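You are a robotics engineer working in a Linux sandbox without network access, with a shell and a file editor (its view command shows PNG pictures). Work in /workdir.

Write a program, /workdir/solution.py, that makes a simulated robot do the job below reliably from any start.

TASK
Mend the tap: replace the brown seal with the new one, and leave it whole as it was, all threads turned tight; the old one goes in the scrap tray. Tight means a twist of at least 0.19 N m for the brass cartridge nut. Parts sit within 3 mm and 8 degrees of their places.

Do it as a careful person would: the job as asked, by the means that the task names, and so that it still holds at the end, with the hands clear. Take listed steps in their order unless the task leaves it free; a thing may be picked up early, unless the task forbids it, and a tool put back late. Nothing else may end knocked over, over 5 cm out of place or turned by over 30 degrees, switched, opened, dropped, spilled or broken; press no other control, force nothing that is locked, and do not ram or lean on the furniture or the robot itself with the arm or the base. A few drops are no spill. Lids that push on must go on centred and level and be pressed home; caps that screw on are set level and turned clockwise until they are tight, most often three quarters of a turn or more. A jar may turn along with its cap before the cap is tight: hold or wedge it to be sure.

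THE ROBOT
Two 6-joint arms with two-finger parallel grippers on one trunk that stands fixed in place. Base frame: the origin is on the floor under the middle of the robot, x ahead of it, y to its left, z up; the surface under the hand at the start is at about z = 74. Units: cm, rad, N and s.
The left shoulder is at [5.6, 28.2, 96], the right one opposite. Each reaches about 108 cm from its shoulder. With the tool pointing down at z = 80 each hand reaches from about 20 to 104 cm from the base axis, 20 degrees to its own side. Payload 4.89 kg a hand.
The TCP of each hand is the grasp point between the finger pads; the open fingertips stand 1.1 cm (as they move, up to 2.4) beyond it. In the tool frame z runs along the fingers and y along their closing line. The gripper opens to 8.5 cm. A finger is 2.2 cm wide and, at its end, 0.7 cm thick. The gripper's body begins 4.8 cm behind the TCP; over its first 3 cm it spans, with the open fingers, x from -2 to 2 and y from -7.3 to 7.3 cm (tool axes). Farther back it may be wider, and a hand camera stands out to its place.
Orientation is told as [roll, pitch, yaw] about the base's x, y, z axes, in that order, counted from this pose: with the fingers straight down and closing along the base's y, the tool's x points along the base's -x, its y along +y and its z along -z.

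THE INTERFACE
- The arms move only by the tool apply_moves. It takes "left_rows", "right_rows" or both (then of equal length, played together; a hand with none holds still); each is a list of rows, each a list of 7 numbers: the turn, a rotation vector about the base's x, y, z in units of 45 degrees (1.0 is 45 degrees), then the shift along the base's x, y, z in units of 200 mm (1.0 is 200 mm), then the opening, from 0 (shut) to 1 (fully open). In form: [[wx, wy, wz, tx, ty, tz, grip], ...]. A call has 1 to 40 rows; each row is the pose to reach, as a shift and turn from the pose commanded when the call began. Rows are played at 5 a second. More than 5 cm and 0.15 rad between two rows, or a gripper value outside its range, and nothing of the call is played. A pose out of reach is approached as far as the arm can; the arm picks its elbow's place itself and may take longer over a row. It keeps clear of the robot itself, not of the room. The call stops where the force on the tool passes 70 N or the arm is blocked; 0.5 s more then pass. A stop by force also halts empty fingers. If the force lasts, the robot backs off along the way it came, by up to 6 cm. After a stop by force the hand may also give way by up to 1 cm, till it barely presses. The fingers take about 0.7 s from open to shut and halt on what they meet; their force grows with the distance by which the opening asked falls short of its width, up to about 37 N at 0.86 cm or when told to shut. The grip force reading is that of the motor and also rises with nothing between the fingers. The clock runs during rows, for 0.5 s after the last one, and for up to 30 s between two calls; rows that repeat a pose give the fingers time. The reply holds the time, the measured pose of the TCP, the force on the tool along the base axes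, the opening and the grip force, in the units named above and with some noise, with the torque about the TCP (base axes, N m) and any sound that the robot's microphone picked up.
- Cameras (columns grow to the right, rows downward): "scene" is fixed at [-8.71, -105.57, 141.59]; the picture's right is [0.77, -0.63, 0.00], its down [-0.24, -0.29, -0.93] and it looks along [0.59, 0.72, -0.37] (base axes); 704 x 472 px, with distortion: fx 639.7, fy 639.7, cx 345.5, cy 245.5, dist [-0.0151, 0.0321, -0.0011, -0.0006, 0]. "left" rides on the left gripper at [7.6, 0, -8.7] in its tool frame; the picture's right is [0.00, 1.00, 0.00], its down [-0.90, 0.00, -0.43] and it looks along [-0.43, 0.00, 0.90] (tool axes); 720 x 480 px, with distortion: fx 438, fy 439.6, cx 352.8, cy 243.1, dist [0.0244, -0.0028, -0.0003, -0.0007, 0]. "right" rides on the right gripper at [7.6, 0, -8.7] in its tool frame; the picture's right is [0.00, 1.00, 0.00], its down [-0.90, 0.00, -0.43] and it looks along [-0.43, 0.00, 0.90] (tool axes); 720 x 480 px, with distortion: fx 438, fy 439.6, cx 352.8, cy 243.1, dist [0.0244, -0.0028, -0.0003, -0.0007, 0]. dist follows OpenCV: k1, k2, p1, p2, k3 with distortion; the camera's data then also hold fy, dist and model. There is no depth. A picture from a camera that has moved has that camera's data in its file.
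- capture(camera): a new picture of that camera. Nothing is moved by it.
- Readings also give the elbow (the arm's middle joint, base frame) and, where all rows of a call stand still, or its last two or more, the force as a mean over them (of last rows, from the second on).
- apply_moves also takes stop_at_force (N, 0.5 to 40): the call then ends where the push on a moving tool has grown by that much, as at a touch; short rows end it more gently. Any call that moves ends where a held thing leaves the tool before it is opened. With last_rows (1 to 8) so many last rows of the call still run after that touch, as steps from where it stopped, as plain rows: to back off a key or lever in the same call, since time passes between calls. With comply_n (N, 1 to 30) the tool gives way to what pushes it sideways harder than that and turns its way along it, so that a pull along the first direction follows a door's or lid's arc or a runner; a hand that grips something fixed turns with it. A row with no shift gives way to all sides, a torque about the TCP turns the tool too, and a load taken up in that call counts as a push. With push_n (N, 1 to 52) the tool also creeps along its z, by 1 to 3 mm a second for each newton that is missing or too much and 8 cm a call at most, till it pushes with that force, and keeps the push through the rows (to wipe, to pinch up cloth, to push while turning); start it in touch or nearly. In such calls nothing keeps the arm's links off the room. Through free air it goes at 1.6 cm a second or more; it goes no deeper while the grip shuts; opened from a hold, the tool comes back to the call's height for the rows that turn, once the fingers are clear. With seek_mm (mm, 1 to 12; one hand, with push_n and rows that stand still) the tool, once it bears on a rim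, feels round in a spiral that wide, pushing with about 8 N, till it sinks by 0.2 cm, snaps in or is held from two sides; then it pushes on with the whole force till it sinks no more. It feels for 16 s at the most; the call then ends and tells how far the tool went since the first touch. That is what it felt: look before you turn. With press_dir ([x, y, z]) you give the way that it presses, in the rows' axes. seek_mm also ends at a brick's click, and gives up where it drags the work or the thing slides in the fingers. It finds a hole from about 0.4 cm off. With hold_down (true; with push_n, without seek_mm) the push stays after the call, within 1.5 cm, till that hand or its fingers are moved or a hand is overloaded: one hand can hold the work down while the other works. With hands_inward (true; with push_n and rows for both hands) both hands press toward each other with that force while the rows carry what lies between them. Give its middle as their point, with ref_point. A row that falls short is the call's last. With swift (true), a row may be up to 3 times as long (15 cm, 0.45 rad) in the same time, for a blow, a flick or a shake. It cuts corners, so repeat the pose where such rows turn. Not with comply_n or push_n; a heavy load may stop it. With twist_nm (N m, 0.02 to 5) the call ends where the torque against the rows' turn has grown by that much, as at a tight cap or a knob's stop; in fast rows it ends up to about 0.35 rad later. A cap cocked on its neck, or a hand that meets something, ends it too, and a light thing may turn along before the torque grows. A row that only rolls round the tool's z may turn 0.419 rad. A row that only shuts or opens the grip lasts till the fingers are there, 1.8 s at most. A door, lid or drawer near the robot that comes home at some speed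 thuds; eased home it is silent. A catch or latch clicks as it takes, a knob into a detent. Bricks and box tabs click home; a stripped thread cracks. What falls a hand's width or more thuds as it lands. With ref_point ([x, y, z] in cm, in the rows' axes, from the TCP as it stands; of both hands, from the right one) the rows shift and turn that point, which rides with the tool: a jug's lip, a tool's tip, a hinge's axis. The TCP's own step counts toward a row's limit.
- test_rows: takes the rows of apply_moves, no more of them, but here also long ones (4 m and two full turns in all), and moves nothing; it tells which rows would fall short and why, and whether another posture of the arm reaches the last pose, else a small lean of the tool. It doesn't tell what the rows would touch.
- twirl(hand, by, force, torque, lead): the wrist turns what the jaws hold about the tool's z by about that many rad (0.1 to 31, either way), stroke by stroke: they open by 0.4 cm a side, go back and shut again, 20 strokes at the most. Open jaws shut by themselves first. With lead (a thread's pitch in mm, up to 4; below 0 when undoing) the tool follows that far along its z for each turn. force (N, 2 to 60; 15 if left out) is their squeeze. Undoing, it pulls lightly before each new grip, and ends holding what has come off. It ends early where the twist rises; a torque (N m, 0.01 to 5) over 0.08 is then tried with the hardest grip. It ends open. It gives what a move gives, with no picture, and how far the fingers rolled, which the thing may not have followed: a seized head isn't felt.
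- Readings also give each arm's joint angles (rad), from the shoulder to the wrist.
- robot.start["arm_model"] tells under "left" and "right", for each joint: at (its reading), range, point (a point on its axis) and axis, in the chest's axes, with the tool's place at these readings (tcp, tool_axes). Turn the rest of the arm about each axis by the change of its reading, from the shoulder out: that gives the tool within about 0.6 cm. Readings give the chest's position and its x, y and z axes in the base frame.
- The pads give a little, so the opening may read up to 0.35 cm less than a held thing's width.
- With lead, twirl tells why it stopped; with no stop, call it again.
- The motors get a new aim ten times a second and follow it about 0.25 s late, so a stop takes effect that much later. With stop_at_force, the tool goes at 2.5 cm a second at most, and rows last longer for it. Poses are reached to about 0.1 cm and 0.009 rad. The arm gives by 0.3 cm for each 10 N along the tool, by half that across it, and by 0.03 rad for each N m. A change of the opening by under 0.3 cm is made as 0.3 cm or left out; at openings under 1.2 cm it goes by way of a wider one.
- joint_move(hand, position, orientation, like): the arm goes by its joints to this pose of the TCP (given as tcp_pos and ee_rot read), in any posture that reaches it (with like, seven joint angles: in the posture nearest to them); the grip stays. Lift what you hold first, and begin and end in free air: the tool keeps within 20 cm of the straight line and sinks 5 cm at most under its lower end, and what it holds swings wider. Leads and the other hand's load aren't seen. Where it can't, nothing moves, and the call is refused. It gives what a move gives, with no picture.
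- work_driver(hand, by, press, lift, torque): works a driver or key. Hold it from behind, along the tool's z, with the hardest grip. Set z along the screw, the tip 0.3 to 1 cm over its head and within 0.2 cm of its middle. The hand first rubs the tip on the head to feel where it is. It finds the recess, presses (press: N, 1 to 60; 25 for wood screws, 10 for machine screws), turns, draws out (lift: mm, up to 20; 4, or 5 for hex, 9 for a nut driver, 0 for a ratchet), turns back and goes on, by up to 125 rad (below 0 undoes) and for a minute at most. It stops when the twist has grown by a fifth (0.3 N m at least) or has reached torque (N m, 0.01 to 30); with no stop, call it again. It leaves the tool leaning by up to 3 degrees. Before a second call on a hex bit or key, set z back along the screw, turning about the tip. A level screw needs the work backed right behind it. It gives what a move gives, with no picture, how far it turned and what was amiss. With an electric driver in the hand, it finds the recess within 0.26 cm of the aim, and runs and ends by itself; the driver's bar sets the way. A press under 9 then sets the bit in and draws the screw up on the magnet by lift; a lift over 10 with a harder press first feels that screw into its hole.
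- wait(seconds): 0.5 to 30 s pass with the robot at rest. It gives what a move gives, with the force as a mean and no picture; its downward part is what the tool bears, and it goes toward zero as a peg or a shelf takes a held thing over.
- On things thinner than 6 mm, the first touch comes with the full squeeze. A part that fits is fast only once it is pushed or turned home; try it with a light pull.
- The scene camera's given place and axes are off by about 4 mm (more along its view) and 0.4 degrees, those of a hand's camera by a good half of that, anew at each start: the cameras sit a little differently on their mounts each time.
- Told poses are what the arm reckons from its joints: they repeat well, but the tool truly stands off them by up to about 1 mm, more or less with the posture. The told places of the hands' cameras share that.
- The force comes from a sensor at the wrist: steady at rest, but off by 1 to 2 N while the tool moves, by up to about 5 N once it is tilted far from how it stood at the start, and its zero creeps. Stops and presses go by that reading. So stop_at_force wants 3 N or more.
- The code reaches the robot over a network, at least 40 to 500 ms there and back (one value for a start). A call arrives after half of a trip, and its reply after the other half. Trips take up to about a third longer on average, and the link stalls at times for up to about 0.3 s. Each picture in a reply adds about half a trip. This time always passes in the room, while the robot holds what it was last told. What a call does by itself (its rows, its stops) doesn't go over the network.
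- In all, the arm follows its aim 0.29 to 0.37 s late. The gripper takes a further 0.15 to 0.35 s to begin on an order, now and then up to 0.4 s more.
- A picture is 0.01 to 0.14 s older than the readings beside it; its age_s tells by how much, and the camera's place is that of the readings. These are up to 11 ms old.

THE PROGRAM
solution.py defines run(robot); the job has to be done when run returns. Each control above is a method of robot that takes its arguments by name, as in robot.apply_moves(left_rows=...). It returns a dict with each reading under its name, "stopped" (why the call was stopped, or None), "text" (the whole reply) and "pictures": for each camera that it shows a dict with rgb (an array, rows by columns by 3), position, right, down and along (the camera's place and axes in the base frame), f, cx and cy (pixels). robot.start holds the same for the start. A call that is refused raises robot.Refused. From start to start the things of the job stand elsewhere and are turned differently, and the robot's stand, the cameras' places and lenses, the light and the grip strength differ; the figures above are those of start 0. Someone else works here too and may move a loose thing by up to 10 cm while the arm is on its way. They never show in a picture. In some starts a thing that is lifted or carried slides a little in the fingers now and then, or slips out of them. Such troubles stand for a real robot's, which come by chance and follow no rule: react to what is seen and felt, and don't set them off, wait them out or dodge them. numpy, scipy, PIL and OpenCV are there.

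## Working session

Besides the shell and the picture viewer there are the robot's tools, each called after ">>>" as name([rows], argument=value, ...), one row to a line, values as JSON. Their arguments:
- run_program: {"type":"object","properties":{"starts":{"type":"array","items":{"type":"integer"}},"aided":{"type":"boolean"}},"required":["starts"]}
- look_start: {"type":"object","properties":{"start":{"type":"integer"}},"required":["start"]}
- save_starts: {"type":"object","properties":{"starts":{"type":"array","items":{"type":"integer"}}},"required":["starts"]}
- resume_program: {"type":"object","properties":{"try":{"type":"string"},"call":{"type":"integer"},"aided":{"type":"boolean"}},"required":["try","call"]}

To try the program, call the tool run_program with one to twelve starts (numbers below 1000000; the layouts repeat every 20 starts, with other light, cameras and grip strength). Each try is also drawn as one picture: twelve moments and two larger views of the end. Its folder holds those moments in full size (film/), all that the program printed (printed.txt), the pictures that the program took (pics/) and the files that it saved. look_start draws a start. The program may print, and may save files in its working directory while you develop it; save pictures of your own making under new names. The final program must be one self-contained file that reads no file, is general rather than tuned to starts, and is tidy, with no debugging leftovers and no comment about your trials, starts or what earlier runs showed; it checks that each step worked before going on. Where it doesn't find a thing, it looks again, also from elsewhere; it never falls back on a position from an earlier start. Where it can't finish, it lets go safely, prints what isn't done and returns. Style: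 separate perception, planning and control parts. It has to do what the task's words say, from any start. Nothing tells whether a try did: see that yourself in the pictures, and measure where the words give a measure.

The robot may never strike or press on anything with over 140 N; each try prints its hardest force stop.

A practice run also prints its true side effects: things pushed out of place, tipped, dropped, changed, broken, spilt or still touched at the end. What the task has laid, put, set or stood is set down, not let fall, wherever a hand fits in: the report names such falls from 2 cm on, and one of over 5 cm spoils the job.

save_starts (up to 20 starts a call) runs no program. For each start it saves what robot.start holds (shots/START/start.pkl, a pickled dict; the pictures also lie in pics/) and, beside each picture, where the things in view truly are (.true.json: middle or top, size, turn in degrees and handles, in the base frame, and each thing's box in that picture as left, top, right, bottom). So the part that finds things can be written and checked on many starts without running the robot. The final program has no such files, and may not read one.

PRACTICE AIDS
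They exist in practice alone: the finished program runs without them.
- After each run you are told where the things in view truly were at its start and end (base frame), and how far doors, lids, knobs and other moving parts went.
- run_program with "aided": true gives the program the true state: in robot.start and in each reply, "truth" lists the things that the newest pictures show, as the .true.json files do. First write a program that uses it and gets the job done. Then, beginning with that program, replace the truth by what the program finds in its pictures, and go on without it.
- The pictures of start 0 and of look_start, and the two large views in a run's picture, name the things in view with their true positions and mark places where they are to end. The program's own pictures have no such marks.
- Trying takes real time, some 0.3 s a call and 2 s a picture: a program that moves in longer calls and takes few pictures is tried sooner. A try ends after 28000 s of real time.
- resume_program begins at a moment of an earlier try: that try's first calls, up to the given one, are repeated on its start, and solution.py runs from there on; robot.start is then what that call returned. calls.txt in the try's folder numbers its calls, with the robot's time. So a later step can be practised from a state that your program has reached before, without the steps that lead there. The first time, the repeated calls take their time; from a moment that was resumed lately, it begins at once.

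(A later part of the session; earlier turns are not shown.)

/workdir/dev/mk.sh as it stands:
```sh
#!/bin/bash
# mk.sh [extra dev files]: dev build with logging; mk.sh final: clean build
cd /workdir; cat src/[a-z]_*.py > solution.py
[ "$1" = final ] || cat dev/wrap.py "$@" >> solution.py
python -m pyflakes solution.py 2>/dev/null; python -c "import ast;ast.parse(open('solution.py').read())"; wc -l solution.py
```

```bash
cd /workdir && cat src/c_plan.py
```

```text
# ======================================================================================
# Planning
# ======================================================================================

@dataclass(frozen=True)
class Grip:
    """Where the fingers take a thing."""
    width: float
    height: float           # of the TCP above the thing's underside, with the hand upright
    reach: float = 0.0      # from the thing's axis, along its arm
    close_to: float = 0.0   # the opening to ask for; rubber is only squashed so far


@dataclass(frozen=True, eq=False)
class Thing:
    name: str
    pattern: tuple
    radius: float
    height: float
    grips: tuple = ()       # the first is the one for fitting it
    seat: float = TABLE     # height of its underside on the tap
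    slot: tuple = (0, 0)    # where it is best laid down, from the tap
    arm: float = 0.0        # length of its arm, from its axis


LEVER = Thing("lever", LEVER_TOP, 2.2, 2.55, (Grip(4.4, 2.6), Grip(2.0, 3.0, 6.0)), TABLE + 13.45, (-24, -3), 8.8)
DOME = Thing("dome", DOME_TOP, 2.8, 3.6, (Grip(5.6, 3.0),), TABLE + 9.55, (-28, 19))
NUT = Thing("nut", NUT_TOP, 2.45, 3.0, (Grip(4.9, 3.05),), TABLE + 9.5, (-24, 8))
BEARING = Thing("bearing ring", WHITE_RING, 2.6, 0.7, (Grip(5.2, 2.17),), TABLE + 8.8, (-13, -1))
SPOUT = Thing("spout", SPOUT_TOP, 2.6, 3.5, (Grip(2.6, 3.2, 5.0), Grip(2.6, 3.2, 9.0)), TABLE + 5.3, (-12, 10), 11.8)
OLD_SEAL = Thing("old seal", BROWN_RING, 2.65, 0.7, (Grip(5.3, 2.45, close_to=3.2),), TABLE + 4.6)
NEW_SEAL = replace(OLD_SEAL, name="new seal", pattern=BLACK_RING)
SCRAP_TRAY = Thing("scrap tray", TRAY, 6.0, 2.4)
SEAL_REST = Thing("seal rest", REST, 3.5, 1.4)
STACK = (LEVER, DOME, NUT, BEARING, SPOUT)

BOXES = {SCRAP_TRAY: (17.0, 12.0, TRAY_FLOOR), SEAL_REST: (9.0, 7.0, RAIL_TOP)}
PLATE_SIZE = np.array([11.0, 14.0])
CARTRIDGE_HEIGHT = TABLE + 13.5
LOOK_GAP = 7.0      # a face this far below the TCP lies in the middle of the hand's picture
MARGIN = 0.8        # the least gap between the hand and what it is not to touch
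REACH = 85.0        # from the shoulder's upright axis, with the hand pointing down
WRIST_RANGE = 2.7   # the yaw that the wrist allows to either side of the arm's own heading


def hand_points(opening):
    """Points on the outside of the fingers, the gripper's body and the camera, in the tool frame."""
    body = [(*4.4 * toward(angle), z) for angle in np.arange(8) * np.pi / 4 for z in (-7.8, -12, -17)]
    return np.vstack([*finger_points(opening), grid([-2, 2], [-3, 0, 3], [-4.8]), body,
                      grid([5.5, 10.0], [-2.5, 0, 2.5], [-7, -11])])


@dataclass(frozen=True)
class Hold:
    """How a thing sits in a hand: the hand's yaw from the thing's heading, and its pitch."""
    grip: Grip
    turn: float = np.pi
    pitch: float = 0.0

    @property
    def opening(self):
        return min(self.grip.width + 2.0, OPEN)

    def hand_pose(self, xy, level, heading):
        """The TCP and the angles for the thing at this place. A leaning pad bears with its lower corner."""
        angles = np.array([heading + self.turn, self.pitch, 0.0])
        tip = finger_points(self.grip.close_to or self.grip.width)[0][0, 2]
        point = [*xy + self.grip.reach * toward(heading), level + self.grip.height - tip + 0.3 * abs(np.sin(self.pitch))]
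        return point - tool_axes(*angles) @ [-0.8 * np.sign(self.pitch), 0, tip], angles


def posts_of(thing, place):
    """A thing as upright cylinders (x, y, radius, top)."""
    top = place.level + thing.height
    if thing in BOXES:
        length, width, _ = BOXES[thing]
        along, across = toward(place.heading), toward(place.heading + np.pi / 2)
        spots = grid(np.linspace(-1, 1, 9) * (length / 2 - 0.6), np.linspace(-1, 1, 7) * (width / 2 - 0.6))
        if thing is SCRAP_TRAY:
            spots = spots[(np.abs(spots) > 0.9 * spots.max(0)).any(1)]
        return [(*place.xy + a * along + b * across, 0.8, top) for a, b in spots]
    arm = [(*place.xy + step * toward(place.heading), 1.4, top) for step in np.arange(3.0, thing.arm - 0.5, 1.0)]
    return [(*place.xy, thing.radius, top), *arm]


class Bench:
    """What is known of the bench: the tap's axis, its parts' headings, and where things were last seen."""

    def __init__(self, tap):
        self.tap = tap
        self.headings = {}
        self.places = {}

    def seat_of(self, part):
        return Sighting(self.tap, part.seat, self.headings.get(part, np.pi), 1.0)

    def lies_in(self, box, xy, margin):
        if box not in self.places:
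            return False
        place, (length, width, _) = self.places[box], BOXES[box]
        offset = np.abs([(xy - place.xy) @ toward(place.heading + turn) for turn in (0, np.pi / 2)])
        return bool(np.all(offset < np.array([length, width]) / 2 - margin))

    def level(self, xy):
        """The height of the surface that bears a thing at xy."""
        for box, margin in ((SCRAP_TRAY, 0.5), (SEAL_REST, 2.0)):
            if self.lies_in(box, xy, margin):
                return BOXES[box][2]
        return PLATE_TOP if np.all(np.abs(xy - self.tap) < PLATE_SIZE / 2) else TABLE

    def posts(self, but=()):
        """The tap's column and all known things as upright cylinders (x, y, radius, top)."""
        things = [posts_of(thing, place) for thing, place in self.places.items() if thing not in but]
        return np.vstack([[(*self.tap, 2.8, TAP_TOP)], *things])

    def solids(self, but):
        """Corner points of what may hide a thing, or be mistaken for it."""
        rim = np.array([toward(angle) for angle in np.arange(8) * np.pi / 4])
        hiders = [thing for thing in self.places if thing in BOXES or thing is but]
        return [np.array([(*(x, y) + radius * point, z) for point in rim for z in (self.foot((x, y), top), top)])
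                for x, y, radius, top in self.posts(hiders)]

    def foot(self, xy, top):
        return PLATE_TOP if top == TAP_TOP else max(TABLE, top - 3.5)

    def gap(self, points, but):
        """The least distance from the points to anything but the given thing."""
        posts = self.posts([but])
        beside = distance(points[:, None, :2], posts[:, :2]) - posts[:, 2]
        return np.maximum(beside, points[:, None, 2] - posts[:, 3]).min()

    def hand_gap(self, tcp, angles, opening, but):
        return self.gap(tcp + hand_points(opening) @ tool_axes(*angles).T, but)


def wrist_yaw(shoulder, xy, yaw):
    """The same yaw as the wrist can take it at xy, or None."""
    bearing = np.arctan2(*(xy[:2] - shoulder)[::-1])
    turn = wrap(yaw - bearing)
    return bearing + turn if abs(turn) < WRIST_RANGE else None


def plan_look(bench, shoulder, thing, place):
    """The TCP and the angles for a close look at a thing: as low as LOOK_GAP where there is room."""
    best = place.heading + np.pi if thing.arm else 0.0
    lowest = place.level + thing.height + (20.0 if thing is SCRAP_TRAY else LOOK_GAP)
    for z in (lowest, max(lowest, TAP_TOP + 4)):
        for turn in (0, 0.8, -0.8, 1.6, -1.6):
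            tcp, yaw = np.array([*place.xy, z]), wrist_yaw(shoulder, place.xy, best + turn)
            if yaw is not None and bench.hand_gap(tcp, (yaw, 0, 0), OPEN, thing) > MARGIN:
                return tcp, (yaw, 0, 0)
    return np.array([*place.xy, TAP_TOP + 10]), (0, 0, 0)


def fitting_hold(bench, shoulder, part, place):
    """The hold in which a part goes on the tap, if it can be had where the part lies."""
    hold = Hold(part.grips[0])
    if place.level != TABLE or distance(place.xy, shoulder) > REACH:
        return None
    if plan_look(bench, shoulder, part, place)[0][2] > TABLE + part.height + LOOK_GAP + 0.1:
        return None
    for heading in [place.heading] if part.arm else np.pi + np.linspace(0, np.pi / 2, 4):
        tcp, angles = hold.hand_pose(place.xy, place.level, heading)
        if wrist_yaw(shoulder, tcp, angles[0]) is None or bench.hand_gap(tcp, angles, hold.opening, part) < MARGIN:
            return None
    return hold


def any_hold(bench, shoulder, thing, place):
    """The hold that keeps the hand clearest of other things; a round thing's heading is left as given."""
    def merit(hold):
        tcp, angles = hold.hand_pose(place.xy, place.level, place.heading)
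        if wrist_yaw(shoulder, tcp, angles[0]) is None:
            return -np.inf
        gap = min(bench.hand_gap(tcp, angles, hold.opening, thing), 1.5)
        return gap - abs(hold.pitch) - 0.3 * thing.grips.index(hold.grip) - 0.05 * abs(wrap(angles[0]))

    turns = (np.pi, 0.0) if thing.arm else np.arange(24) * np.pi / 12
    return max((Hold(grip, turn, pitch) for grip in thing.grips for turn in turns for pitch in (0.0, 0.5, -0.5)), key=merit)


def free_slot(bench, shoulder, part, hold):
    """A place in front of the tap, as near to the part's own slot as there is room."""
    def merit(place):
        posts = np.array(posts_of(part, place))
        room = bench.gap(np.c_[posts[:, :2], np.full(len(posts), TABLE)], part) - part.radius
        tcp, angles = hold.hand_pose(place.xy, TABLE, place.heading)
        gap = bench.hand_gap(tcp, angles, hold.opening, part)
        return 10 * min(room, 3.5) + 20 * min(gap, 1.5) - distance(place.xy, bench.tap + part.slot)

    heading = bench.headings[part] if part.arm else -hold.turn + (np.pi / 2 if hold.pitch > 0 else 0)
    spots = np.vstack([part.slot, grid(np.arange(-30, -11, 3), np.arange(-20, 24, 3))])
    return max((Sighting(bench.tap + spot, TABLE, heading, 1.0) for spot in spots), key=merit)


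def viewpoints(bench, thing):
    """Spots to look down from: where the thing was last seen, round the tap, then all over the bench."""
    last = bench.places[thing].xy if thing in bench.places else bench.tap
    around = [(-14, 0), (-30, 8), (-12, 24), (-32, 28), (2, 20), (0, -18), (-14, -26), (-32, -20)]
    return [last - (5, 0), *(bench.tap + spot for spot in around)]
```

```bash
cd /workdir && cat src/d_ctl.py
```

```text
# ======================================================================================
# Control
# ======================================================================================

class Setback(Exception):
    """A step went wrong in a way that another try can put right."""


class Slipped(Setback):
    """The hand does not hold what it should."""


class Failure(Exception):
    """The job can't be finished."""


SAFE = TAP_TOP + 5.0    # at this height of the TCP, the hand and its load pass over everything
HIGH = TAP_TOP + 19.0


class Arm:
    """One arm with its gripper and camera."""

    def __init__(self, robot, side):
        self.robot, self.side = robot, side
        start = robot.start
        self.shoulder = np.array(start["chest position"][:2]) + start["arm_model"][side]["point"][0][:2]
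        self.waiting = np.array([40.0, np.sign(self.shoulder[1]) * 55, HIGH + 3])
        self.angles = np.array(start[side + "_ee_rot"][::-1], float)
        self.opening = OPEN
        self.load = None            # the grip in which it holds something
        self.bias = np.zeros(2)     # the camera's error in a close look, along the tool's x and y
        self._read(start)

    def _read(self, reply):
        side = self.side
        self.tcp, self.force, self.torque = (np.array(reply[f"{side}_{name}"]) for name in ("tcp_pos", "force", "torque"))
        self.axes = tool_axes(*reply[side + "_ee_rot"][::-1])
        self.width, self.squeeze = reply[side + "_grip_width"], reply[side + "_grip_force"]
        self.stopped = reply.get("stopped") or ""
        self.heard = " ".join(line for line in reply.get("text", "").splitlines() if "heard" in line)

    def _play(self, turns, shifts, **options):
        rows = [[*turn / (np.pi / 4), *shift / 20, self.opening / OPEN] for turn, shift in zip(turns, shifts)]
        self._read(self.robot.apply_moves(**{self.side + "_rows": np.array(rows).tolist()}, **options))
        if self.load and not self.holds(self.load):
            self.load = None
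            raise Slipped("it slipped out of the fingers")

    def holds(self, grip):
        if grip.close_to:
            return self.squeeze > 1.2 and self.width > grip.close_to - 0.05
        return abs(self.width - grip.width) < 0.25

    def shift(self, by, step=3.0, settle=1, **options):
        count = int(np.clip(np.ceil(np.linalg.norm(by) / step), 1, 40 - settle))
        shares = np.minimum(np.arange(1, count + settle + 1) / count, 1)[:, None]
        self._play(shares * np.zeros(3), shares * np.array(by, float), **options)

    def rise(self, by, **options):
        self.shift([0, 0, by], **options)

    def _glide(self, tcp, angles, step):
        turn = angles - self.angles
        count = int(np.clip(np.ceil(max(distance(tcp, self.tcp) / step, np.abs(turn).sum() / 0.125)), 1, 39))
        shares = np.minimum(np.arange(1, count + 2) / count, 1)[:, None]
        path = self.angles + shares * turn
        rotations = np.array([tool_axes(*point) for point in path])
        try:
            self._play(Rotation.from_matrix(rotations @ self.axes.T).as_rotvec(), shares * (tcp - self.tcp))
        finally:
            self.angles = path[np.abs(rotations - self.axes).sum((1, 2)).argmin()] if self.stopped else angles

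    def move(self, tcp, angles=None, step=3.0, within=0.5):
        """Goes straight to a pose through free air, and corrects till it is `within` that distance."""
        tcp, angles = np.array(tcp, float), np.array(self.angles if angles is None else angles, float)
        while np.abs(angles - self.angles).sum() > 2.8:
            share = 2.4 / np.abs(angles - self.angles).sum()
            self.move(self.tcp + share * (tcp - self.tcp), self.angles + share * (angles - self.angles), step, 3.0)
        for _ in range(4):
            self._glide(tcp, angles, step)
            if self.stopped and "left the tool" not in self.stopped:
                raise Setback(f"the {self.side} arm was stopped on its way")
            if distance(self.tcp, tcp) < within and not self.stopped:
                return
        if distance(self.tcp, tcp) > max(within, 0.5):
            raise Setback(f"the {self.side} arm can't get there")

    def travel(self, tcp, angles, opening=None, within=0.5):
        """Goes up, over and down to a pose."""
        tcp, angles = np.array(tcp, float), np.array(angles, float)
        yaw = wrist_yaw(self.shoulder, tcp, angles[0])
        angles[0] = angles[0] if yaw is None else yaw
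        if distance(tcp[:2], self.tcp[:2]) > 1.5 or np.abs(angles - self.angles).max() > 0.2:
            if self.tcp[2] < SAFE - 0.5:
                self.move([*self.tcp[:2], SAFE])
            self.opening = opening or self.opening
            if tcp[2] < SAFE - 0.5:
                self.move([*tcp[:2], SAFE], angles)
        self.opening = opening or self.opening
        self.move(tcp, angles, 3.0 if tcp[2] > SAFE - 0.5 else 2.0, within)

    def touch_down(self, z, force=5.0, step=0.4):
        """Goes down to z, or till it touches; tells whether it touched."""
        self.rise(z - self.tcp[2], step=step, stop_at_force=force)
        return bool(self.stopped)

    def roll(self, angle, step=0.41, **options):
        """Turns the upright hand about its own axis; gives the yaw it went through."""
        count = int(np.ceil(abs(angle) / step))
        shares = np.minimum(np.arange(1, count + 2) / count, 1)[:, None]
        before = self.angles[0]
        try:
            self._play(-shares * angle * self.axes[:, 2], shares * np.zeros(3), **options)
        finally:
            middle = before + angle / 2
            self.angles[0] = middle + wrap(np.arctan2(-self.axes[1, 0], -self.axes[0, 0]) - middle)
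        return self.angles[0] - before

    def set_fingers(self, opening):
        self.load, self.opening = None, opening
        self.shift([0, 0, 0], settle=2)

    def take(self, grip):
        for _ in range(2 if grip.close_to else 1):
            self.set_fingers(grip.close_to)
        if not self.holds(grip):
            self.set_fingers(min(grip.width + 2.0, OPEN))
            raise Slipped("the fingers did not find it")
        self.load = grip

    def look(self, hidden=()):
        picture = self.robot.capture(camera=self.side)["pictures"][self.side]
        return View(picture, [*hidden, *(self.tcp + finger @ self.axes.T for finger in finger_points(self.width))])

    def corrected(self, sighting):
        return replace(sighting, xy=sighting.xy - self.axes[:2, :2] @ self.bias)

    def retreat(self):
        if distance(self.tcp, self.waiting) > 3:
            self.travel([*self.tcp[:2], max(self.tcp[2], HIGH - 5)], self.angles)
            self.travel(self.waiting, (0, 0, 0), OPEN, within=3)


TRIES = 6
SURE = 0.5                      # the least score of a match
SLIDE = 1.2                     # how far a part may have slid in the fingers and still count as seated
STROKE = (-1.95, 2.65)          # the yaws between which the hand turns the nut
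THREAD, LEAD = 8 * np.pi, 0.15 / (2 * np.pi)
TIGHT = 0.38                    # N m, twice what is asked
LEAN = 0.9                      # the pitch at which the fingers reach a seal past the column
PECKS = [0.22 * ring * toward(angle + ring) for ring in (1, 2) for angle in np.arange(5) * 2 * np.pi / 5]


class Mender:
    """The steps of the job."""

    def __init__(self, robot):
        self.right, self.left = Arm(robot, "right"), Arm(robot, "left")
        self.bench = None

    def use(self, arm):
        (self.left if arm is self.right else self.right).retreat()
        return arm

    def arm_for(self, xy):
        return self.use(self.right if distance(xy, self.right.shoulder) < REACH else self.left)

    def persist(self, step, *arguments):
        """Runs a step, again after each setback."""
        for _ in range(TRIES):
            try:
                return step(*arguments)
            except Setback as setback:
                print(f"{step.__name__} {' '.join(thing.name for thing in arguments)}: {setback}; trying again")
                self.free_hands()
        raise Failure("too many setbacks")

    # ---------------------------------------------------------------- looking

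    def find_tap(self):
        """Finds the tap's axis and its lever's heading. Two opposite looks cancel the camera's error."""
        arm = self.use(self.right)
        for spot in np.array([(55, -3), (50, -30), (45, 20), (35, -10), (70, -10)]):
            arm.travel([*spot, HIGH], (0, 0, 0), OPEN)
            overview = arm.look()
            plate = detect(overview, PLATE, PLATE_TOP, spot + (8, 0), 35)
            if plate.score < 0.25:
                continue
            arm.travel([*plate.xy, HIGH - 5], (0, 0, 0))
            lever = detect(arm.look(), LEVER.pattern, LEVER.seat, plate.xy, 6)
            if lever.score > 0.3:
                break
        else:
            raise Failure("the tap is nowhere to be seen")
        looks = []
        for yaw in (-np.pi / 2, np.pi / 2):
            arm.travel([*lever.xy, TAP_TOP + LOOK_GAP], (yaw, 0, 0))
            looks.append(detect(arm.look(), LEVER.pattern, LEVER.seat, lever.xy, 2))
        if min(look.score for look in looks) < 0.3 or distance(looks[0].xy, looks[1].xy) > 1.8:
            raise Setback("the looks at the lever disagree")
        self.bench = bench = Bench((looks[0].xy + looks[1].xy) / 2)
        arm.bias = arm.axes[:2, :2].T @ (looks[1].xy - bench.tap)
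        bench.headings[LEVER] = looks[0].heading + wrap(looks[1].heading - looks[0].heading) / 2
        for box in BOXES:
            sighting = detect(overview, box.pattern, TABLE, bench.tap, 42)
            if sighting.score > 0.35:
                bench.places[box] = sighting

    def see_on_tap(self, part, heading):
        """Looks at the lever or the spout on the tap, with the camera over `heading`."""
        arm, tap = self.use(self.right), self.bench.tap
        arm.travel([*tap, TAP_TOP + LOOK_GAP], (heading + np.pi, 0, 0), OPEN)
        view = arm.look()
        if part is LEVER:
            return arm.corrected(detect(view, part.pattern, part.seat, tap, 2))
        return sighting_at(view, [SPOUT_ARM], best_heading(view, [SPOUT_ARM], tap + arm.axes[:2, :2] @ arm.bias, part.seat))

    def note_spout(self):
        heading = self.bench.headings[LEVER]
        for _ in range(4):
            spout = self.see_on_tap(SPOUT, heading)
            if spout.score > SURE and abs(wrap(spout.heading - heading)) < 0.1:
                self.bench.headings[SPOUT] = spout.heading
                self.bench.places[SPOUT] = self.bench.seat_of(SPOUT)
                return
            heading = spout.heading if spout.score > 0.3 else heading - 1.2
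        raise Failure("the spout can't be made out")

    def look_closely(self, thing, place):
        """Follows a thing till a close look agrees with the one before it."""
        bench = self.bench
        for _ in range(5):
            arm = self.arm_for(place.xy)
            arm.travel(*plan_look(bench, arm.shoulder, thing, place), OPEN)
            level = TABLE if thing in BOXES else bench.level(place.xy)
            latest = arm.corrected(detect(arm.look(bench.solids(thing)), thing.pattern, level, place.xy, 11))
            if latest.score < SURE:
                return None
            agrees = distance(latest.xy, place.xy) < 0.7 and (not thing.arm or abs(wrap(latest.heading - place.heading)) < 0.2)
            place = bench.places[thing] = latest
            if agrees:
                return place
        return None

    def find(self, thing):
        """Where a thing lies on the bench, or None."""
        bench = self.bench
        if thing in bench.places and (place := self.look_closely(thing, bench.places[thing])):
            return place
        for spot in viewpoints(bench, thing):
            arm = self.arm_for(spot)
            arm.travel([*spot, HIGH - 4], (0, 0, 0), OPEN)
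            view = arm.look(bench.solids(thing))
            guess = detect(view, thing.pattern, TABLE + (0 if thing in BOXES else 0.5), spot + (4, 0), 24)
            within_bench = np.all(np.abs(guess.xy - bench.tap + (10, 0)) < (34, 44))
            if guess.score > 0.35 and within_bench and (place := self.look_closely(thing, guess)):
                return place
        bench.places.pop(thing, None)
        return None

    # ---------------------------------------------------------------- handling

    def reach_for(self, arm, hold, place):
        """Brings the open fingers round a thing."""
        tcp, angles = hold.hand_pose(place.xy, place.level, place.heading)
        arm.travel(tcp + [0, 0, 4.5], angles, hold.opening, within=0.07)
        arm.touch_down(tcp[2], 6.0, 0.5)

    def lay_down(self, arm, hold, place):
        tcp, angles = hold.hand_pose(place.xy, place.level, place.heading)
        arm.travel(tcp + [0, 0, 5.0], angles)
        arm.touch_down(tcp[2] - 1.0, 4.0, 0.3)
        arm.set_fingers(hold.opening)
        arm.rise(6.0)

    def park(self, arm, part, hold):
        self.bench.places.pop(part, None)
        slot = free_slot(self.bench, arm.shoulder, part, hold)
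        self.lay_down(arm, hold, slot)
        self.bench.places[part] = slot

    def pick_anyhow(self, thing, place):
        arm = self.arm_for(place.xy)
        hold = any_hold(self.bench, arm.shoulder, thing, place)
        self.reach_for(arm, hold, place)
        arm.take(hold.grip)
        return arm, hold

    def tidy(self, part, place):
        """Moves a part from where it has come to lie to a free slot."""
        arm, hold = self.pick_anyhow(part, place)
        self.park(arm, part, hold)

    def lower(self, arm, seat):
        """Lowers a held part over the column till the TCP is at `seat`, feeling its way past rims."""
        unloaded, centre, pecks = arm.force.copy(), arm.tcp[:2].copy(), iter(PECKS)
        for _ in range(25):
            arm.touch_down(seat - 0.7, 4.0)
            if arm.tcp[2] < seat + 0.3:
                return True
            arm.rise(-0.2, settle=2)
            push = arm.force - unloaded
            if push[2] > 2.5 and arm.tcp[2] < seat + SLIDE:
                return True
            if np.linalg.norm(push[:2]) > 1.5:
                arm.shift([*push[:2] * 0.025, 0.1])
            elif push[2] > 2.5:
                offset = next(pecks, None)
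                if offset is None:
                    break
                arm.rise(0.6)
                arm.shift([*centre + offset - arm.tcp[:2], 0])
        return False

    # ---------------------------------------------------------------- the nut

    def grip_nut(self, yaw, lift):
        arm = self.right
        arm.set_fingers(NUT.grips[0].width + 1.3)
        arm.roll(yaw - arm.angles[0])
        arm.move([*self.bench.tap, NUT.seat + NUT.grips[0].height + lift], (yaw, 0, 0))
        arm.take(NUT.grips[0])

    def feel_axis(self):
        """The fingers centre the hand on the fixed nut, along their closing line."""
        for yaw, axis in ((0.0, 1), (-np.pi / 2, 0)):
            self.grip_nut(yaw, 0.0)
            self.bench.tap[axis] = self.right.tcp[axis]

    def unscrew(self):
        """Undoes the nut till it comes away with a light pull; ends holding it."""
        arm, turned = self.right, 0.0
        for stroke in range(10):
            self.grip_nut(STROKE[0], min(turned, THREAD) * LEAD)
            if stroke == 0:
                arm.roll(0.3, step=0.04)
            arm.rise(0.12)
            arm.roll(STROKE[1] - arm.angles[0])
            turned += STROKE[1] - STROKE[0]
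            if turned > THREAD + 0.8:
                arm.rise(1.0, step=0.2, stop_at_force=6)
                if not arm.stopped:
                    return
        raise Failure("the nut does not come off")

    def snug_up(self, lift):
        """Takes a fresh grip and turns slowly till the twist is TIGHT; gives the angle the nut went freely."""
        arm, play, firm = self.right, 0.0, 0
        self.grip_nut(STROKE[1] - 1, lift)
        unloaded = arm.torque[2]
        while play < 1.0 and firm < 5:
            turned = -arm.roll(-0.05, step=0.025)
            twist = arm.torque[2] - unloaded
            if twist > TIGHT:
                break
            if twist > 0.7 * TIGHT:     # a weak grip slips before TIGHT
                firm += 1
            else:
                play += max(turned, 0.02)
        return play

    def screw_down(self):
        """Turns the nut till a fresh grip finds it tight; tells whether it went all the way down its thread."""
        arm, turned = self.right, 0.0
        for _ in range(12):
            self.grip_nut(STROKE[1], max(THREAD - turned, 0) * LEAD)
            arm.rise(-0.15)
            turned -= arm.roll(STROKE[0] - STROKE[1], twist_nm=0.15)
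            if not arm.stopped:
                continue
            for _ in range(4):
                play = self.snug_up(max(THREAD - turned, 0) * LEAD)
                turned += play
                if play < 0.08:
                    return turned > THREAD - 2.0
                if play > 0.9:
                    break
        raise Failure("the nut does not get tight")

    # ---------------------------------------------------------------- stripping and building

    def lift_off(self, part):
        """Takes a part off the tap and lays it on the bench."""
        bench = self.bench
        place, hold = bench.seat_of(part), Hold(part.grips[0])
        if part.arm and (seen := self.see_on_tap(part, place.heading)).score > SURE:
            place = replace(place, heading=seen.heading)
        arm = self.use(self.right)
        self.reach_for(arm, hold, place)
        if part is NUT:
            if NUT not in bench.headings:
                self.feel_axis()
                bench.headings[NUT] = np.pi
            self.unscrew()
        else:
            arm.take(hold.grip)
            arm.rise(2.0, step=0.3)
        bench.places.pop(part, None)
        arm.move([*arm.tcp[:2], SAFE], step=1.5)
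        self.park(arm, part, hold)

    def take_off(self, part):
        try:
            self.lift_off(part)
        except Slipped as slip:
            print(f"{part.name}: {slip}; looking for it")
            self.bench.places.pop(part, None)
            place = self.find(part)
            if place is None:
                raise
            self.tidy(part, place)

    def pick_for_fitting(self, part):
        """Takes a part off the bench so that its place in the hand is known."""
        bench = self.bench
        for _ in range(TRIES):
            place = self.find(part)
            if place is None:
                self.lift_off(part)
            elif (hold := fitting_hold(bench, self.right.shoulder, part, place)) is None:
                self.tidy(part, place)
            else:
                break
        else:
            raise Failure(f"there is no way to take the {part.name}")
        arm, centre = self.use(self.right), place.xy
        if part.arm:
            self.reach_for(arm, hold, place)
        else:
            self.reach_for(arm, hold, replace(place, heading=1.5 * np.pi))
            arm.take(hold.grip)
            centre = arm.tcp[:2]
            arm.set_fingers(hold.opening)
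            arm.roll(-arm.angles[0])
        arm.take(hold.grip)
        bench.places.pop(part)
        return Hold(replace(hold.grip, reach=(arm.tcp[:2] - centre) @ arm.axes[:2, 0], height=arm.tcp[2] - TABLE))

    def press_lever_home(self):
        arm = self.right
        arm.move([*self.bench.tap, SAFE])
        arm.set_fingers(0.0)
        arm.touch_down(TAP_TOP + 1.5, 4.0, 0.25)
        for _ in range(12):
            arm.rise(-0.2, settle=2)
            if "snap" in arm.heard or arm.force[2] > 32:
                break
        arm.move([*arm.tcp[:2], SAFE])

    def put_on(self, part):
        """Fits a part from the bench to its seat on the tap."""
        bench = self.bench
        hold, arm, seat = self.pick_for_fitting(part), self.right, bench.seat_of(part)
        tcp, angles = hold.hand_pose(seat.xy, seat.level, seat.heading)
        arm.travel([*tcp[:2], SAFE], angles, within=0.07)
        rests_at = tcp[2] + {NUT: THREAD * LEAD + 0.15, LEVER: 0.15}.get(part, 0.0)
        if not self.lower(arm, rests_at):
            arm.move([*arm.tcp[:2], SAFE], step=1.5)
            self.park(arm, part, hold)
            raise Setback("it does not go on")
        if part is NUT and not self.screw_down():
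            self.lift_off(part)
            raise Setback("it got tight too early")
        arm.set_fingers(hold.opening)
        arm.move([*arm.tcp[:2], SAFE])
        if part is LEVER:
            self.press_lever_home()
        if part.arm and not self.sits_right(part):
            self.take_off(part)
            raise Setback("it does not sit as it did")
        if part is SPOUT:
            bench.places[part] = seat

    def sits_right(self, part):
        seat = self.bench.seat_of(part)
        seen = self.see_on_tap(part, seat.heading)
        centred = part is SPOUT or distance(seen.xy, seat.xy) < 0.3
        return seen.score > 0.3 and centred and abs(wrap(seen.heading - seat.heading)) < 0.08

    # ---------------------------------------------------------------- the seals

    @staticmethod
    def seal_tcp(xy, z, angles, in_hand):
        """Where the TCP is when a seal, at `in_hand` (x, z) in the tool frame, has its middle at xy, z."""
        return np.array([*xy, z]) - tool_axes(*angles) @ [in_hand[0], 0, in_hand[1]]

    def grip_seal_on_tap(self, arm, yaw):
        angles, middle = (yaw, LEAN, 0), OLD_SEAL.seat + OLD_SEAL.height / 2
        tcp = self.seal_tcp(self.bench.tap, middle, angles, (0.6, 0.7))
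        arm.travel([*tcp[:2], SAFE], angles, 7.5, within=0.07)
        arm.touch_down(tcp[2], 5.0, 0.5)
        arm.set_fingers(OLD_SEAL.grips[0].close_to)
        if abs(arm.width - OLD_SEAL.grips[0].width) > 0.3:
            arm.set_fingers(7.5)
            arm.move([*arm.tcp[:2], SAFE], step=1.5)
            return False
        return True

    def strip_old_seal(self):
        """Draws the old seal up the column with the left hand, and lays it in the tray."""
        tray = self.find(SCRAP_TRAY)
        if tray is None:
            raise Failure("the scrap tray is nowhere to be seen")
        arm = self.use(self.left)
        if not self.grip_seal_on_tap(arm, np.pi / 2):
            raise Slipped("the fingers did not find it")
        arm.rise(7.5, step=0.5, stop_at_force=8)
        arm.move([*arm.tcp[:2], SAFE - 1])
        arm.take(OLD_SEAL.grips[0])
        angles = (np.pi / 2, 0.7, 0)
        tcp = self.seal_tcp(tray.xy - (0, 1), TRAY_FLOOR + 5, angles, (-0.1, 1.4))
        arm.travel(tcp, angles)
        arm.load = None
        arm.touch_down(tcp[2] - 5.5, 3.5, 0.3)
        arm.set_fingers(6.3)
        arm.rise(8.0)
        self.bench.places[OLD_SEAL] = replace(tray, level=TRAY_FLOOR)

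    def scrap_old_seal(self):
        bench = self.bench
        try:
            self.strip_old_seal()
        except Slipped as slip:
            print(f"old seal: {slip}; looking for it")
        for _ in range(TRIES):
            tray, place = self.find(SCRAP_TRAY), self.find(OLD_SEAL)
            if tray is None or place is None:
                raise Setback("it is not on the bench")
            if bench.lies_in(SCRAP_TRAY, place.xy, OLD_SEAL.radius):
                return
            try:
                arm, hold = self.pick_anyhow(OLD_SEAL, place)
                if distance(tray.xy, arm.shoulder) > REACH:
                    self.park(arm, replace(OLD_SEAL, slot=(-14, 30)), hold)
                    continue
                self.lay_down(arm, hold, replace(tray, level=TRAY_FLOOR, heading=-hold.turn))
                bench.places[OLD_SEAL] = replace(tray, level=TRAY_FLOOR)
            except Slipped as slip:
                print(f"old seal: {slip}; looking for it")
        raise Failure("the old seal does not get into the tray")

    def pick_new_seal(self):
        """Takes the new seal from its rest with a leaning hand; False if it is not on the bench."""
        bench = self.bench
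        for _ in range(TRIES):
            rest = self.find(SEAL_REST)
            if rest is None:
                raise Failure("the seal's rest is nowhere to be seen")
            bench.places.setdefault(NEW_SEAL, replace(rest, level=RAIL_TOP))
            seal = self.find(NEW_SEAL)
            if seal is None:
                return False
            yaw = max(wrap(rest.heading + np.array([0, np.pi])), key=lambda way: toward(way) @ (rest.xy - bench.tap))
            if distance(seal.xy, rest.xy) < 1.5:
                break
            arm, hold = self.pick_anyhow(NEW_SEAL, seal)
            self.lay_down(arm, hold, replace(rest, level=RAIL_TOP, heading=yaw - hold.turn))
            bench.places.pop(NEW_SEAL)
        else:
            raise Failure("the new seal does not get on its rest")
        arm, angles = self.use(self.right), (yaw, LEAN, 0)
        tcp = self.seal_tcp(seal.xy, RAIL_TOP + 0.38, angles, (-0.33, 1.53))
        arm.travel(tcp + [0, 0, 4.5], angles, 7.0, within=0.07)
        arm.touch_down(tcp[2], 4.0)
        arm.take(NEW_SEAL.grips[0])
        arm.rise(1.5, step=0.3)
        bench.places.pop(NEW_SEAL)
        return True

    def fit_new_seal(self):
        arm, tap, angles = self.right, self.bench.tap, (-np.pi / 2, LEAN, 0)
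        if self.pick_new_seal():
            tcp = self.seal_tcp(tap, CARTRIDGE_HEIGHT + 3.0, angles, (-0.33, 1.53))
            arm.travel([*tcp[:2], SAFE], angles)
            arm.move(tcp, within=0.1)
            arm.rise(-2.6, step=1.3, settle=4)  # briskly over the cartridge, which springs the seal round again
            view, level = arm.look(), CARTRIDGE_HEIGHT + 0.2
            ring, cartridge = detect(view, BLACK_RING, level, tap, 1.5), detect(view, CARTRIDGE_TOP, CARTRIDGE_HEIGHT, tap, 1.5)
            if min(ring.score, cartridge.score) > 0.3:
                arm.shift([*cartridge.xy - ring.xy, 0])
            seat = self.seal_tcp(tap, NEW_SEAL.seat + NEW_SEAL.height / 2, angles, (-0.28, 1.38))[2]
            seated = self.lower(arm, seat) and abs(arm.width - NEW_SEAL.grips[0].width) < 0.3
            arm.set_fingers(6.5)
            arm.move([*arm.tcp[:2], SAFE])
            if not seated:
                raise Setback("it did not go down the column")
        elif self.grip_seal_on_tap(self.use(arm), angles[0]):
            arm.set_fingers(6.5)
            arm.move([*arm.tcp[:2], SAFE])
        else:
            raise Setback("it is neither on the bench nor on its seat")

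    # ---------------------------------------------------------------- the whole job

    def steps(self):
        yield "find the tap", self.find_tap, ()
        for part in STACK:
            yield f"take off the {part.name}", self.take_off, (part,)
            if part is LEVER:
                yield "note how the spout stands", self.note_spout, ()
        yield "put the old seal in the scrap tray", self.scrap_old_seal, ()
        yield "fit the new seal", self.fit_new_seal, ()
        for part in reversed(STACK):
            yield f"put the {part.name} back", self.put_on, (part,)

    def free_hands(self):
        """Sets down, right where it is, whatever a hand still holds."""
        for arm in (self.right, self.left):
            if arm.load:
                arm.load = None
                arm.touch_down(TABLE + 2.0, 4.0)
                arm.set_fingers(min(arm.width + 2.0, OPEN))

    def stand_clear(self):
        self.free_hands()
        for arm in (self.right, self.left):
            try:
                arm.retreat()
            except Setback as setback:
                print(f"the {arm.side} hand stays where it is: {setback}")


def run(robot):
    mender = Mender(robot)
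    steps = list(mender.steps())
    for index, (_, step, arguments) in enumerate(steps):
        try:
            mender.persist(step, *arguments)
        except (Failure, robot.Refused) as failure:
            print(f"Stopped: {failure}. Not done: {'; '.join(name for name, _, _ in steps[index:])}.")
            break
    else:
        print("The tap is mended and the old seal lies in the scrap tray.")
    mender.stand_clear()
```

```bash
cd /workdir && cat dev/wrap.py dev/rep.py dev/m.py dev/data.py dev/kin.py && dev/mk.sh final
```

```text
# ---- dev logging wrapper
import pickle as _pk, builtins as _b, inspect as _in
_f=open('log.txt','w'); _LOG=[]; _ST={'truth':[], 'watch':None, 'ctx':''}
def _w(*a): _f.write(' '.join(map(str,a))+'\n'); _f.flush()
def print(*a): _w('PRINT',*a); _b.print(*a)
_N={'lever':('tap lever',3.3),'dome':('chrome dome',0),'nut':('cartridge nut',0),'bearing ring':('bearing',0),'spout':('spout',4.65),'old seal':('brown seal',0),'new seal':('new seal',0),'scrap tray':('scrap tray',0),'seal rest':('seal rest',0)}
def _true(name):
    T=[t for t in _ST['truth'] if _N[name][0] in t['name'] and 'centre' in t]
    if not T: return None
    t=T[0]; az=np.radians(t["yaw"]-(0 if name in("scrap tray","seal rest") else 90)); return t,np.array(t['centre'])-_N[name][1]*np.r_[toward(az),0],az
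def _stack(): return '>'.join(f.function for f in _in.stack(0)[::-1] if f.function in Mender.__dict__ and f.function not in('persist','use'))
class _Proxy:
    def __init__(s,r): s.r=r; s.start=r.start; s.Refused=r.Refused; s.n=0
    def __getattr__(s,name):
        def call(**k):
            r=getattr(s.r,name)(**k); s.n+=1; _ST['truth']=r.get('truth',[])
            side='left' if 'left_rows' in k or k.get('camera')=='left' or k.get('hand')=='left' else 'right'
            if name=='capture':
                p=dict(r['pictures'][k['camera']]); p.pop('rgb'); a=_ST[side]
                _LOG.append(dict(tag=f"{_ST['watch']} {_stack().split('>')[-1]}",cam=side,pic=p,truth=_ST['truth'],pos=a.tcp,rot=a.axes,width=a.width)); _pk.dump(_LOG,open('log.pkl','wb'))
                _w(s.n,'LOOK',_stack()); return r
            if side+'_tcp_pos' not in r: _w(s.n,name,r.get('text','')[:300]); return r
            t=_true(_ST['watch']) if _ST['watch'] else None; tt=''
            if t: tt=f"{t[1].round(2).tolist()} T{t[0]['tilt']} Y{np.degrees(wrap(t[2])):.0f} in{(tool_axes(*r[side+'_ee_rot'][::-1]).T@(t[1]-r[side+'_tcp_pos'])).round(2).tolist()}"
            heard=' '.join(l for l in r.get('text','').split('\n') if 'heard' in l)
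            _w(s.n,side[0].upper(),_stack().split('>')[-1],r['time_s'],f"p{r[side+'_tcp_pos']} e{np.round(r[side+'_ee_rot'],2).tolist()} f{r[side+'_force']} tz{r[side+'_torque'][2]} a{k.get(side+'_rows',[[0]])[-1][-1]*8.5:.1f} w{r[side+'_grip_width']} g{r[side+'_grip_force']}",tt,(r.get('stopped') or '').replace('stopped in row','SR').replace(f'({side} hand): the','')[:50],heard)
            return r
        return call
_detect=detect
def detect(view,pattern,level,centre,reach):
    s=_detect(view,pattern,level,centre,reach); e=''
    nm=[t.name for t in (*STACK,OLD_SEAL,NEW_SEAL,SCRAP_TRAY,SEAL_REST) if t.pattern is pattern]
    t=_true(nm[0]) if nm else None
    if t:
        a=_ST['left' if distance(view.camera['position'],_ST['left'].tcp)<15 else 'right']
        e=f"err{(a.corrected(s).xy-t[1][:2]).round(2).tolist()} {np.degrees(wrap(2*(s.heading-t[2]))/2):.1f} T{t[0]['tilt']} z{t[0]['centre'][2]}"
    _w('  SEE',nm[0] if nm else [k for k,v in globals().items() if v is pattern],f'{s.xy.round(2).tolist()} L{level:.1f} h{np.degrees(s.heading):.1f} score {s.score:.2f}',e); return s
_persist=Mender.persist
def _p(self,step,*a):
    _ST.update(left=self.left,right=self.right,watch=a[0].name if a else {'scrap_old_seal':'old seal','fit_new_seal':'new seal','note_spout':'spout'}.get(step.__name__,'lever'))
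    _w('STEP',step.__name__,_ST['watch']); r=_persist(self,step,*a)
    if step.__name__=='find_tap' or (a and a[0] is NUT): _w('AXIS',self.bench.tap.round(2),self.right.bias.round(2),{k.name:round(np.degrees(v),1) for k,v in self.bench.headings.items()})
    return r
Mender.persist=_p
_run=run
def run(robot): _run(_Proxy(robot))
def rep(f,*pairs):
    f='/workdir/src/'+f; s=open(f).read()
    for a,b in zip(pairs[::2],pairs[1::2]):
        assert s.count(a)==1,(s.count(a),a)
        s=s.replace(a,b)
    open(f,'w').write(s)
import sys,glob,os,pickle,re
from PIL import Image, ImageDraw
# usage: m.py run_dir_prefix cols scale regex|a:b
ds=sorted(glob.glob(f'/workdir/runs/{sys.argv[1]}*'))
cols=int(sys.argv[2]); sc=float(sys.argv[3]); sel=sys.argv[4] if len(sys.argv)>4 else '.'
items=[]
for d in ds:
    fs=[f for f in sorted(glob.glob(d+'/pics/*.png'),key=lambda f:int(os.path.basename(f).split('_')[0])) if not os.path.basename(f).startswith('000')]
    L=pickle.load(open(d+'/log.pkl','rb')) if os.path.exists(d+'/log.pkl') else [dict(tag='')]*len(fs)
    fs=fs[-len(L):]
    it=[(f,os.path.basename(d)+' '+os.path.basename(f)[:-4]+' '+l['tag']) for f,l in zip(fs,L)]
    if re.fullmatch(r'-?\d*:-?\d*',sel):
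        a,b=sel.split(':'); it=it[int(a or 0):int(b) if b else None]
    else: it=[i for i in it if re.search(sel,i[1])]
    items+=it
w,h=int(720*sc),int(480*sc)
W=Image.new('RGB',(w*cols,h*((len(items)+cols-1)//cols)))
for i,(f,t) in enumerate(items):
    im=Image.open(f).convert('RGB')
    if 'scene' not in f: im=im.rotate(180)
    im=im.resize((w,h),Image.LANCZOS); ImageDraw.Draw(im).text((4,h-14),t,fill=(255,255,0))
    W.paste(im,((i%cols)*w,(i//cols)*h))
W.save('/workdir/pics/a.png'); print(len(items),W.size)
import glob,os,pickle,re,numpy as np
from PIL import Image
def load(prefix,sel='.'):
    for d in sorted(d for d in glob.glob("/workdir/runs/*") if re.match(prefix,os.path.basename(d))):
        if not os.path.exists(d+'/log.pkl'): continue
        fs=[f for f in sorted(glob.glob(d+'/pics/*.png'),key=lambda f:int(os.path.basename(f).split('_')[0])) if not os.path.basename(f).startswith('000')]
        L=pickle.load(open(d+'/log.pkl','rb')); fs=fs[-len(L):]
        for f,l in zip(fs,L):
            l['name']=os.path.basename(d)+' '+os.path.basename(f)[:-4]+' '+l['tag']
            if re.search(sel,l['name']):
                l['pic']['rgb']=np.array(Image.open(f).convert('RGB')); yield l
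def true(l,name):
    T=[t for t in l['truth'] if name in t['name'] and 'centre' in t]
    return T[0] if T else None
def sheet(tiles,cols,out='/workdir/pics/a.png',labels=None):
    import cv2
    h=max(t.shape[0] for t in tiles); w=max(t.shape[1] for t in tiles)
    W=np.zeros((h*((len(tiles)+cols-1)//cols),w*cols,3),np.uint8)
    for i,t in enumerate(tiles):
        if t.ndim==2: t=np.dstack([t]*3)
        t=np.ascontiguousarray(np.clip(t,0,255).astype(np.uint8))
        if labels: cv2.putText(t,labels[i],(3,t.shape[0]-5),0,0.38,(255,255,0),1)
        W[(i//cols)*h:(i//cols)*h+t.shape[0],(i%cols)*w:(i%cols)*w+t.shape[1]]=t
    Image.fromarray(W).save(out); print(W.shape)
import pickle,numpy as np
from scipy.spatial.transform import Rotation as Rot
from scipy.optimize import least_squares
st=pickle.load(open('/workdir/shots/3/start.pkl','rb')); M=st['arm_model']['right']
DOWN=np.diag([-1.,1,-1])
def tool_rot(yaw=0.,pitch=0.,roll=0.): return Rot.from_euler('xyz',[roll,pitch,yaw]).as_matrix()@DOWN
if __name__=='__main__':
    import pprint; pprint.pprint(M,width=200); print(st['right_tcp_pos'],st['right_ee_rot'])
P0=np.array(M['point'],float)+[0,0,96]; A0=np.array(M['axis'],float); Q0=np.array(M['at'])
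T0=np.array(M['tcp'])+[0,0,96]; R0=np.array(M['tool_axes']).T
def fk(q):
    P=P0.copy();A=A0.copy();t=T0.copy();R=R0.copy()
    for i in range(7):
        if i==2: continue
        r=Rot.from_rotvec(A[i]/np.linalg.norm(A[i])*(q[i]-Q0[i])).as_matrix()
        P[i+1:]=(P[i+1:]-P[i])@r.T+P[i]; A[i+1:]=A[i+1:]@r.T; t=r@(t-P[i])+P[i]; R=r@R
    return P,A,t,R
def ik(p,R,q0):
    def f(x):
        _,_,t,r=fk(np.insert(x,2,0)); return np.r_[t-p,30*Rot.from_matrix(r@R.T).as_rotvec()]
    s=least_squares(f,np.delete(q0,2)); return np.insert(s.x,2,0),s.cost
def path(p,yaw,pitch):
    q=Q0
    for a in np.linspace(0,1,5): q,c=ik(T0+(np.array(p)-T0)*a,tool_rot(yaw*a,0),q)
    for a in np.linspace(0,1,5): q,c=ik(np.array(p),tool_rot(yaw,pitch*a),q)
    return q,c
def parts(q):
    P,A,t,R=fk(q); W=t-24.2*R[:,2]
    return dict(elbow=P[3],w1=P[4],w2=P[5],w2b=P[5]-5.5*A[5]*np.sign((W-P[5])@A[5]),w3=W,w3b=W-5.5*R[:,2])
def seg(p,a,b):
    t=np.clip((p-a)@(b-a)/((b-a)@(b-a)),0,1); return np.linalg.norm(p-a-t*(b-a))
def clearance(q,top):
    d=parts(q); ax=(d['w2']-d['w1'])/13
    return min(seg(top,d['elbow'],d['w1']),seg(top,d['w1']-5*ax,d['w2']),seg(top,d['w2b'],d['w3']))
1046 solution.py
```

>>> run_program(starts=[3000])

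```text
start 3000: the program ran to its end; ended at 791 s after 385 calls; force stops 0; side effects: none; picture: runs/039_start3000/film.png
truly, at the start (base frame, cm): new seal middle [73.6, -24.3, 75.7], turned -114.0 degrees; chrome spout middle [65.0, 7.6, 81.0], turned -140.0 degrees; white bearing ring middle [68.0, 4.0, 83.2], turned -90.0 degrees; chrome dome middle [68.0, 4.0, 85.4], turned -90.0 degrees; tap lever middle [64.7, 4.0, 88.7], turned -90.0 degrees; brown seal middle [68.0, 4.0, 79.0], turned -90.0 degrees; scrap tray top [71.0, 34.0, 74.4], turned -90.0 degrees; scrap tray middle [71.0, 34.0, 75.2], turned -90.0 degrees
truly, at the end (base frame, cm): new seal middle [68.0, 4.0, 79.0], turned -91.0 degrees; chrome spout middle [65.0, 7.5, 81.0], turned -140.0 degrees; chrome dome middle [68.0, 4.0, 85.4], turned -90.0 degrees; tap lever middle [64.7, 4.0, 88.7], turned -90.0 degrees; brown seal middle [71.2, 32.9, 74.7], turned -88.0 degrees; scrap tray top [71.0, 34.0, 74.4], turned -90.0 degrees; brass air vent middle [67.6, 60.9, 79.1], turned -90.0 degrees; brass air vent middle [67.6, 67.5, 79.1], turned -90.0 degrees
lever: it slipped out of the fingers; looking for it
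solution.py:522: RuntimeWarning: divide by zero encountered in divide
  shares = np.minimum(np.arange(1, count + 2) / count, 1)[:, None]
spout: it slipped out of the fingers; looking for it
take_off spout: it slipped out of the fingers; trying again
The tap is mended and the old seal lies in the scrap tray.
```

View /workdir/runs/039_start3000/film.png

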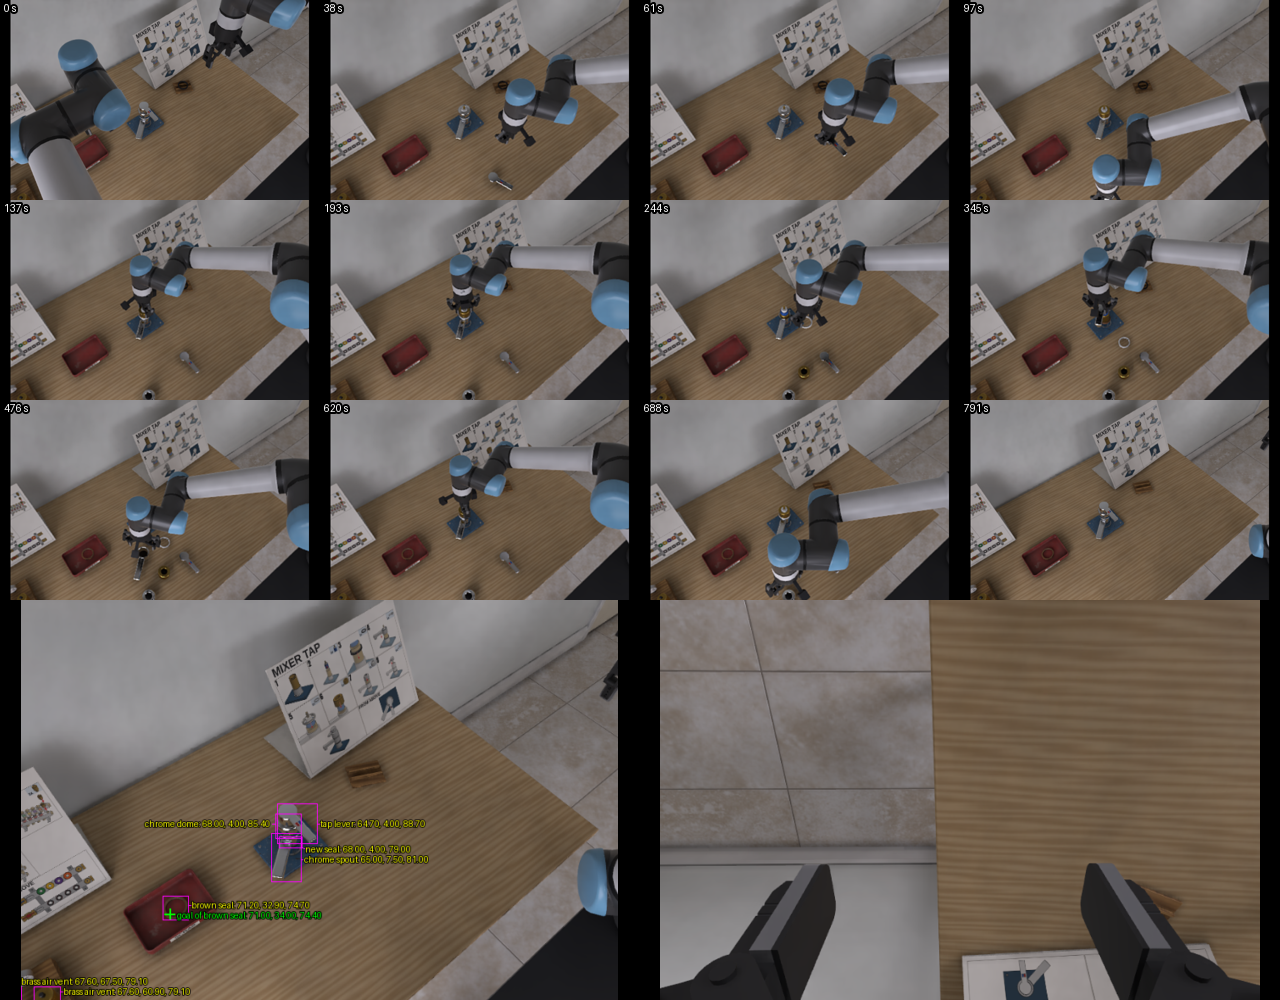

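```bash
cd /workdir && ls runs/039_start3000 && head -c 1500 runs/039_start3000/calls.txt
```

```text
calls.txt
film
film.png
pics
printed.txt
solution.py
1 1.1 s apply_moves
2 4.5 s apply_moves
3 6.6 s apply_moves
4 6.7 s capture
5 8.8 s apply_moves
6 9.0 s capture
7 12.7 s apply_moves
8 12.8 s capture
9 17.9 s apply_moves
10 20.1 s apply_moves
11 20.2 s capture
12 24.2 s apply_moves
13 24.3 s capture
14 26.2 s apply_moves
15 29.1 s apply_moves
16 31.1 s apply_moves
17 33.4 s apply_moves
18 34.7 s apply_moves
19 37.7 s apply_moves
20 40.2 s apply_moves
21 40.4 s capture
22 42.6 s apply_moves
23 42.8 s capture
24 45.4 s apply_moves
25 45.5 s capture
26 48.0 s apply_moves
27 50.1 s apply_moves
28 50.2 s capture
29 51.8 s apply_moves
30 54.5 s apply_moves
31 56.4 s apply_moves
32 58.9 s apply_moves
33 60.9 s apply_moves
34 63.2 s apply_moves
35 67.6 s apply_moves
36 69.4 s apply_moves
37 70.7 s apply_moves
38 72.6 s apply_moves
39 75.3 s apply_moves
40 75.5 s capture
41 77.9 s apply_moves
42 78.0 s capture
43 80.4 s apply_moves
44 81.8 s apply_moves
45 84.7 s apply_moves
46 87.1 s apply_moves
47 89.4 s apply_moves
48 91.3 s apply_moves
49 94.8 s apply_moves
50 97.1 s apply_moves
51 101.7 s apply_moves
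52 103.4 s apply_moves
53 104.7 s apply_moves
54 106.5 s apply_moves
55 109.8 s apply_moves
56 111.1 s apply_moves
57 112.3 s apply_moves
58 115.2 s apply_moves
59 116.8 s apply_moves
60 117.7 s apply_moves
61 118.8 s apply_moves
62 121.5 s apply_moves
63 123.3 s apply_moves
64 125.0 s apply_moves
65 126.2 s apply_moves
66 127.9 s apply_moves
67 130.0 s apply_moves
68 131.2 s apply_moves
69 132.3 s apply_moves
70 134.6 s apply_moves
```

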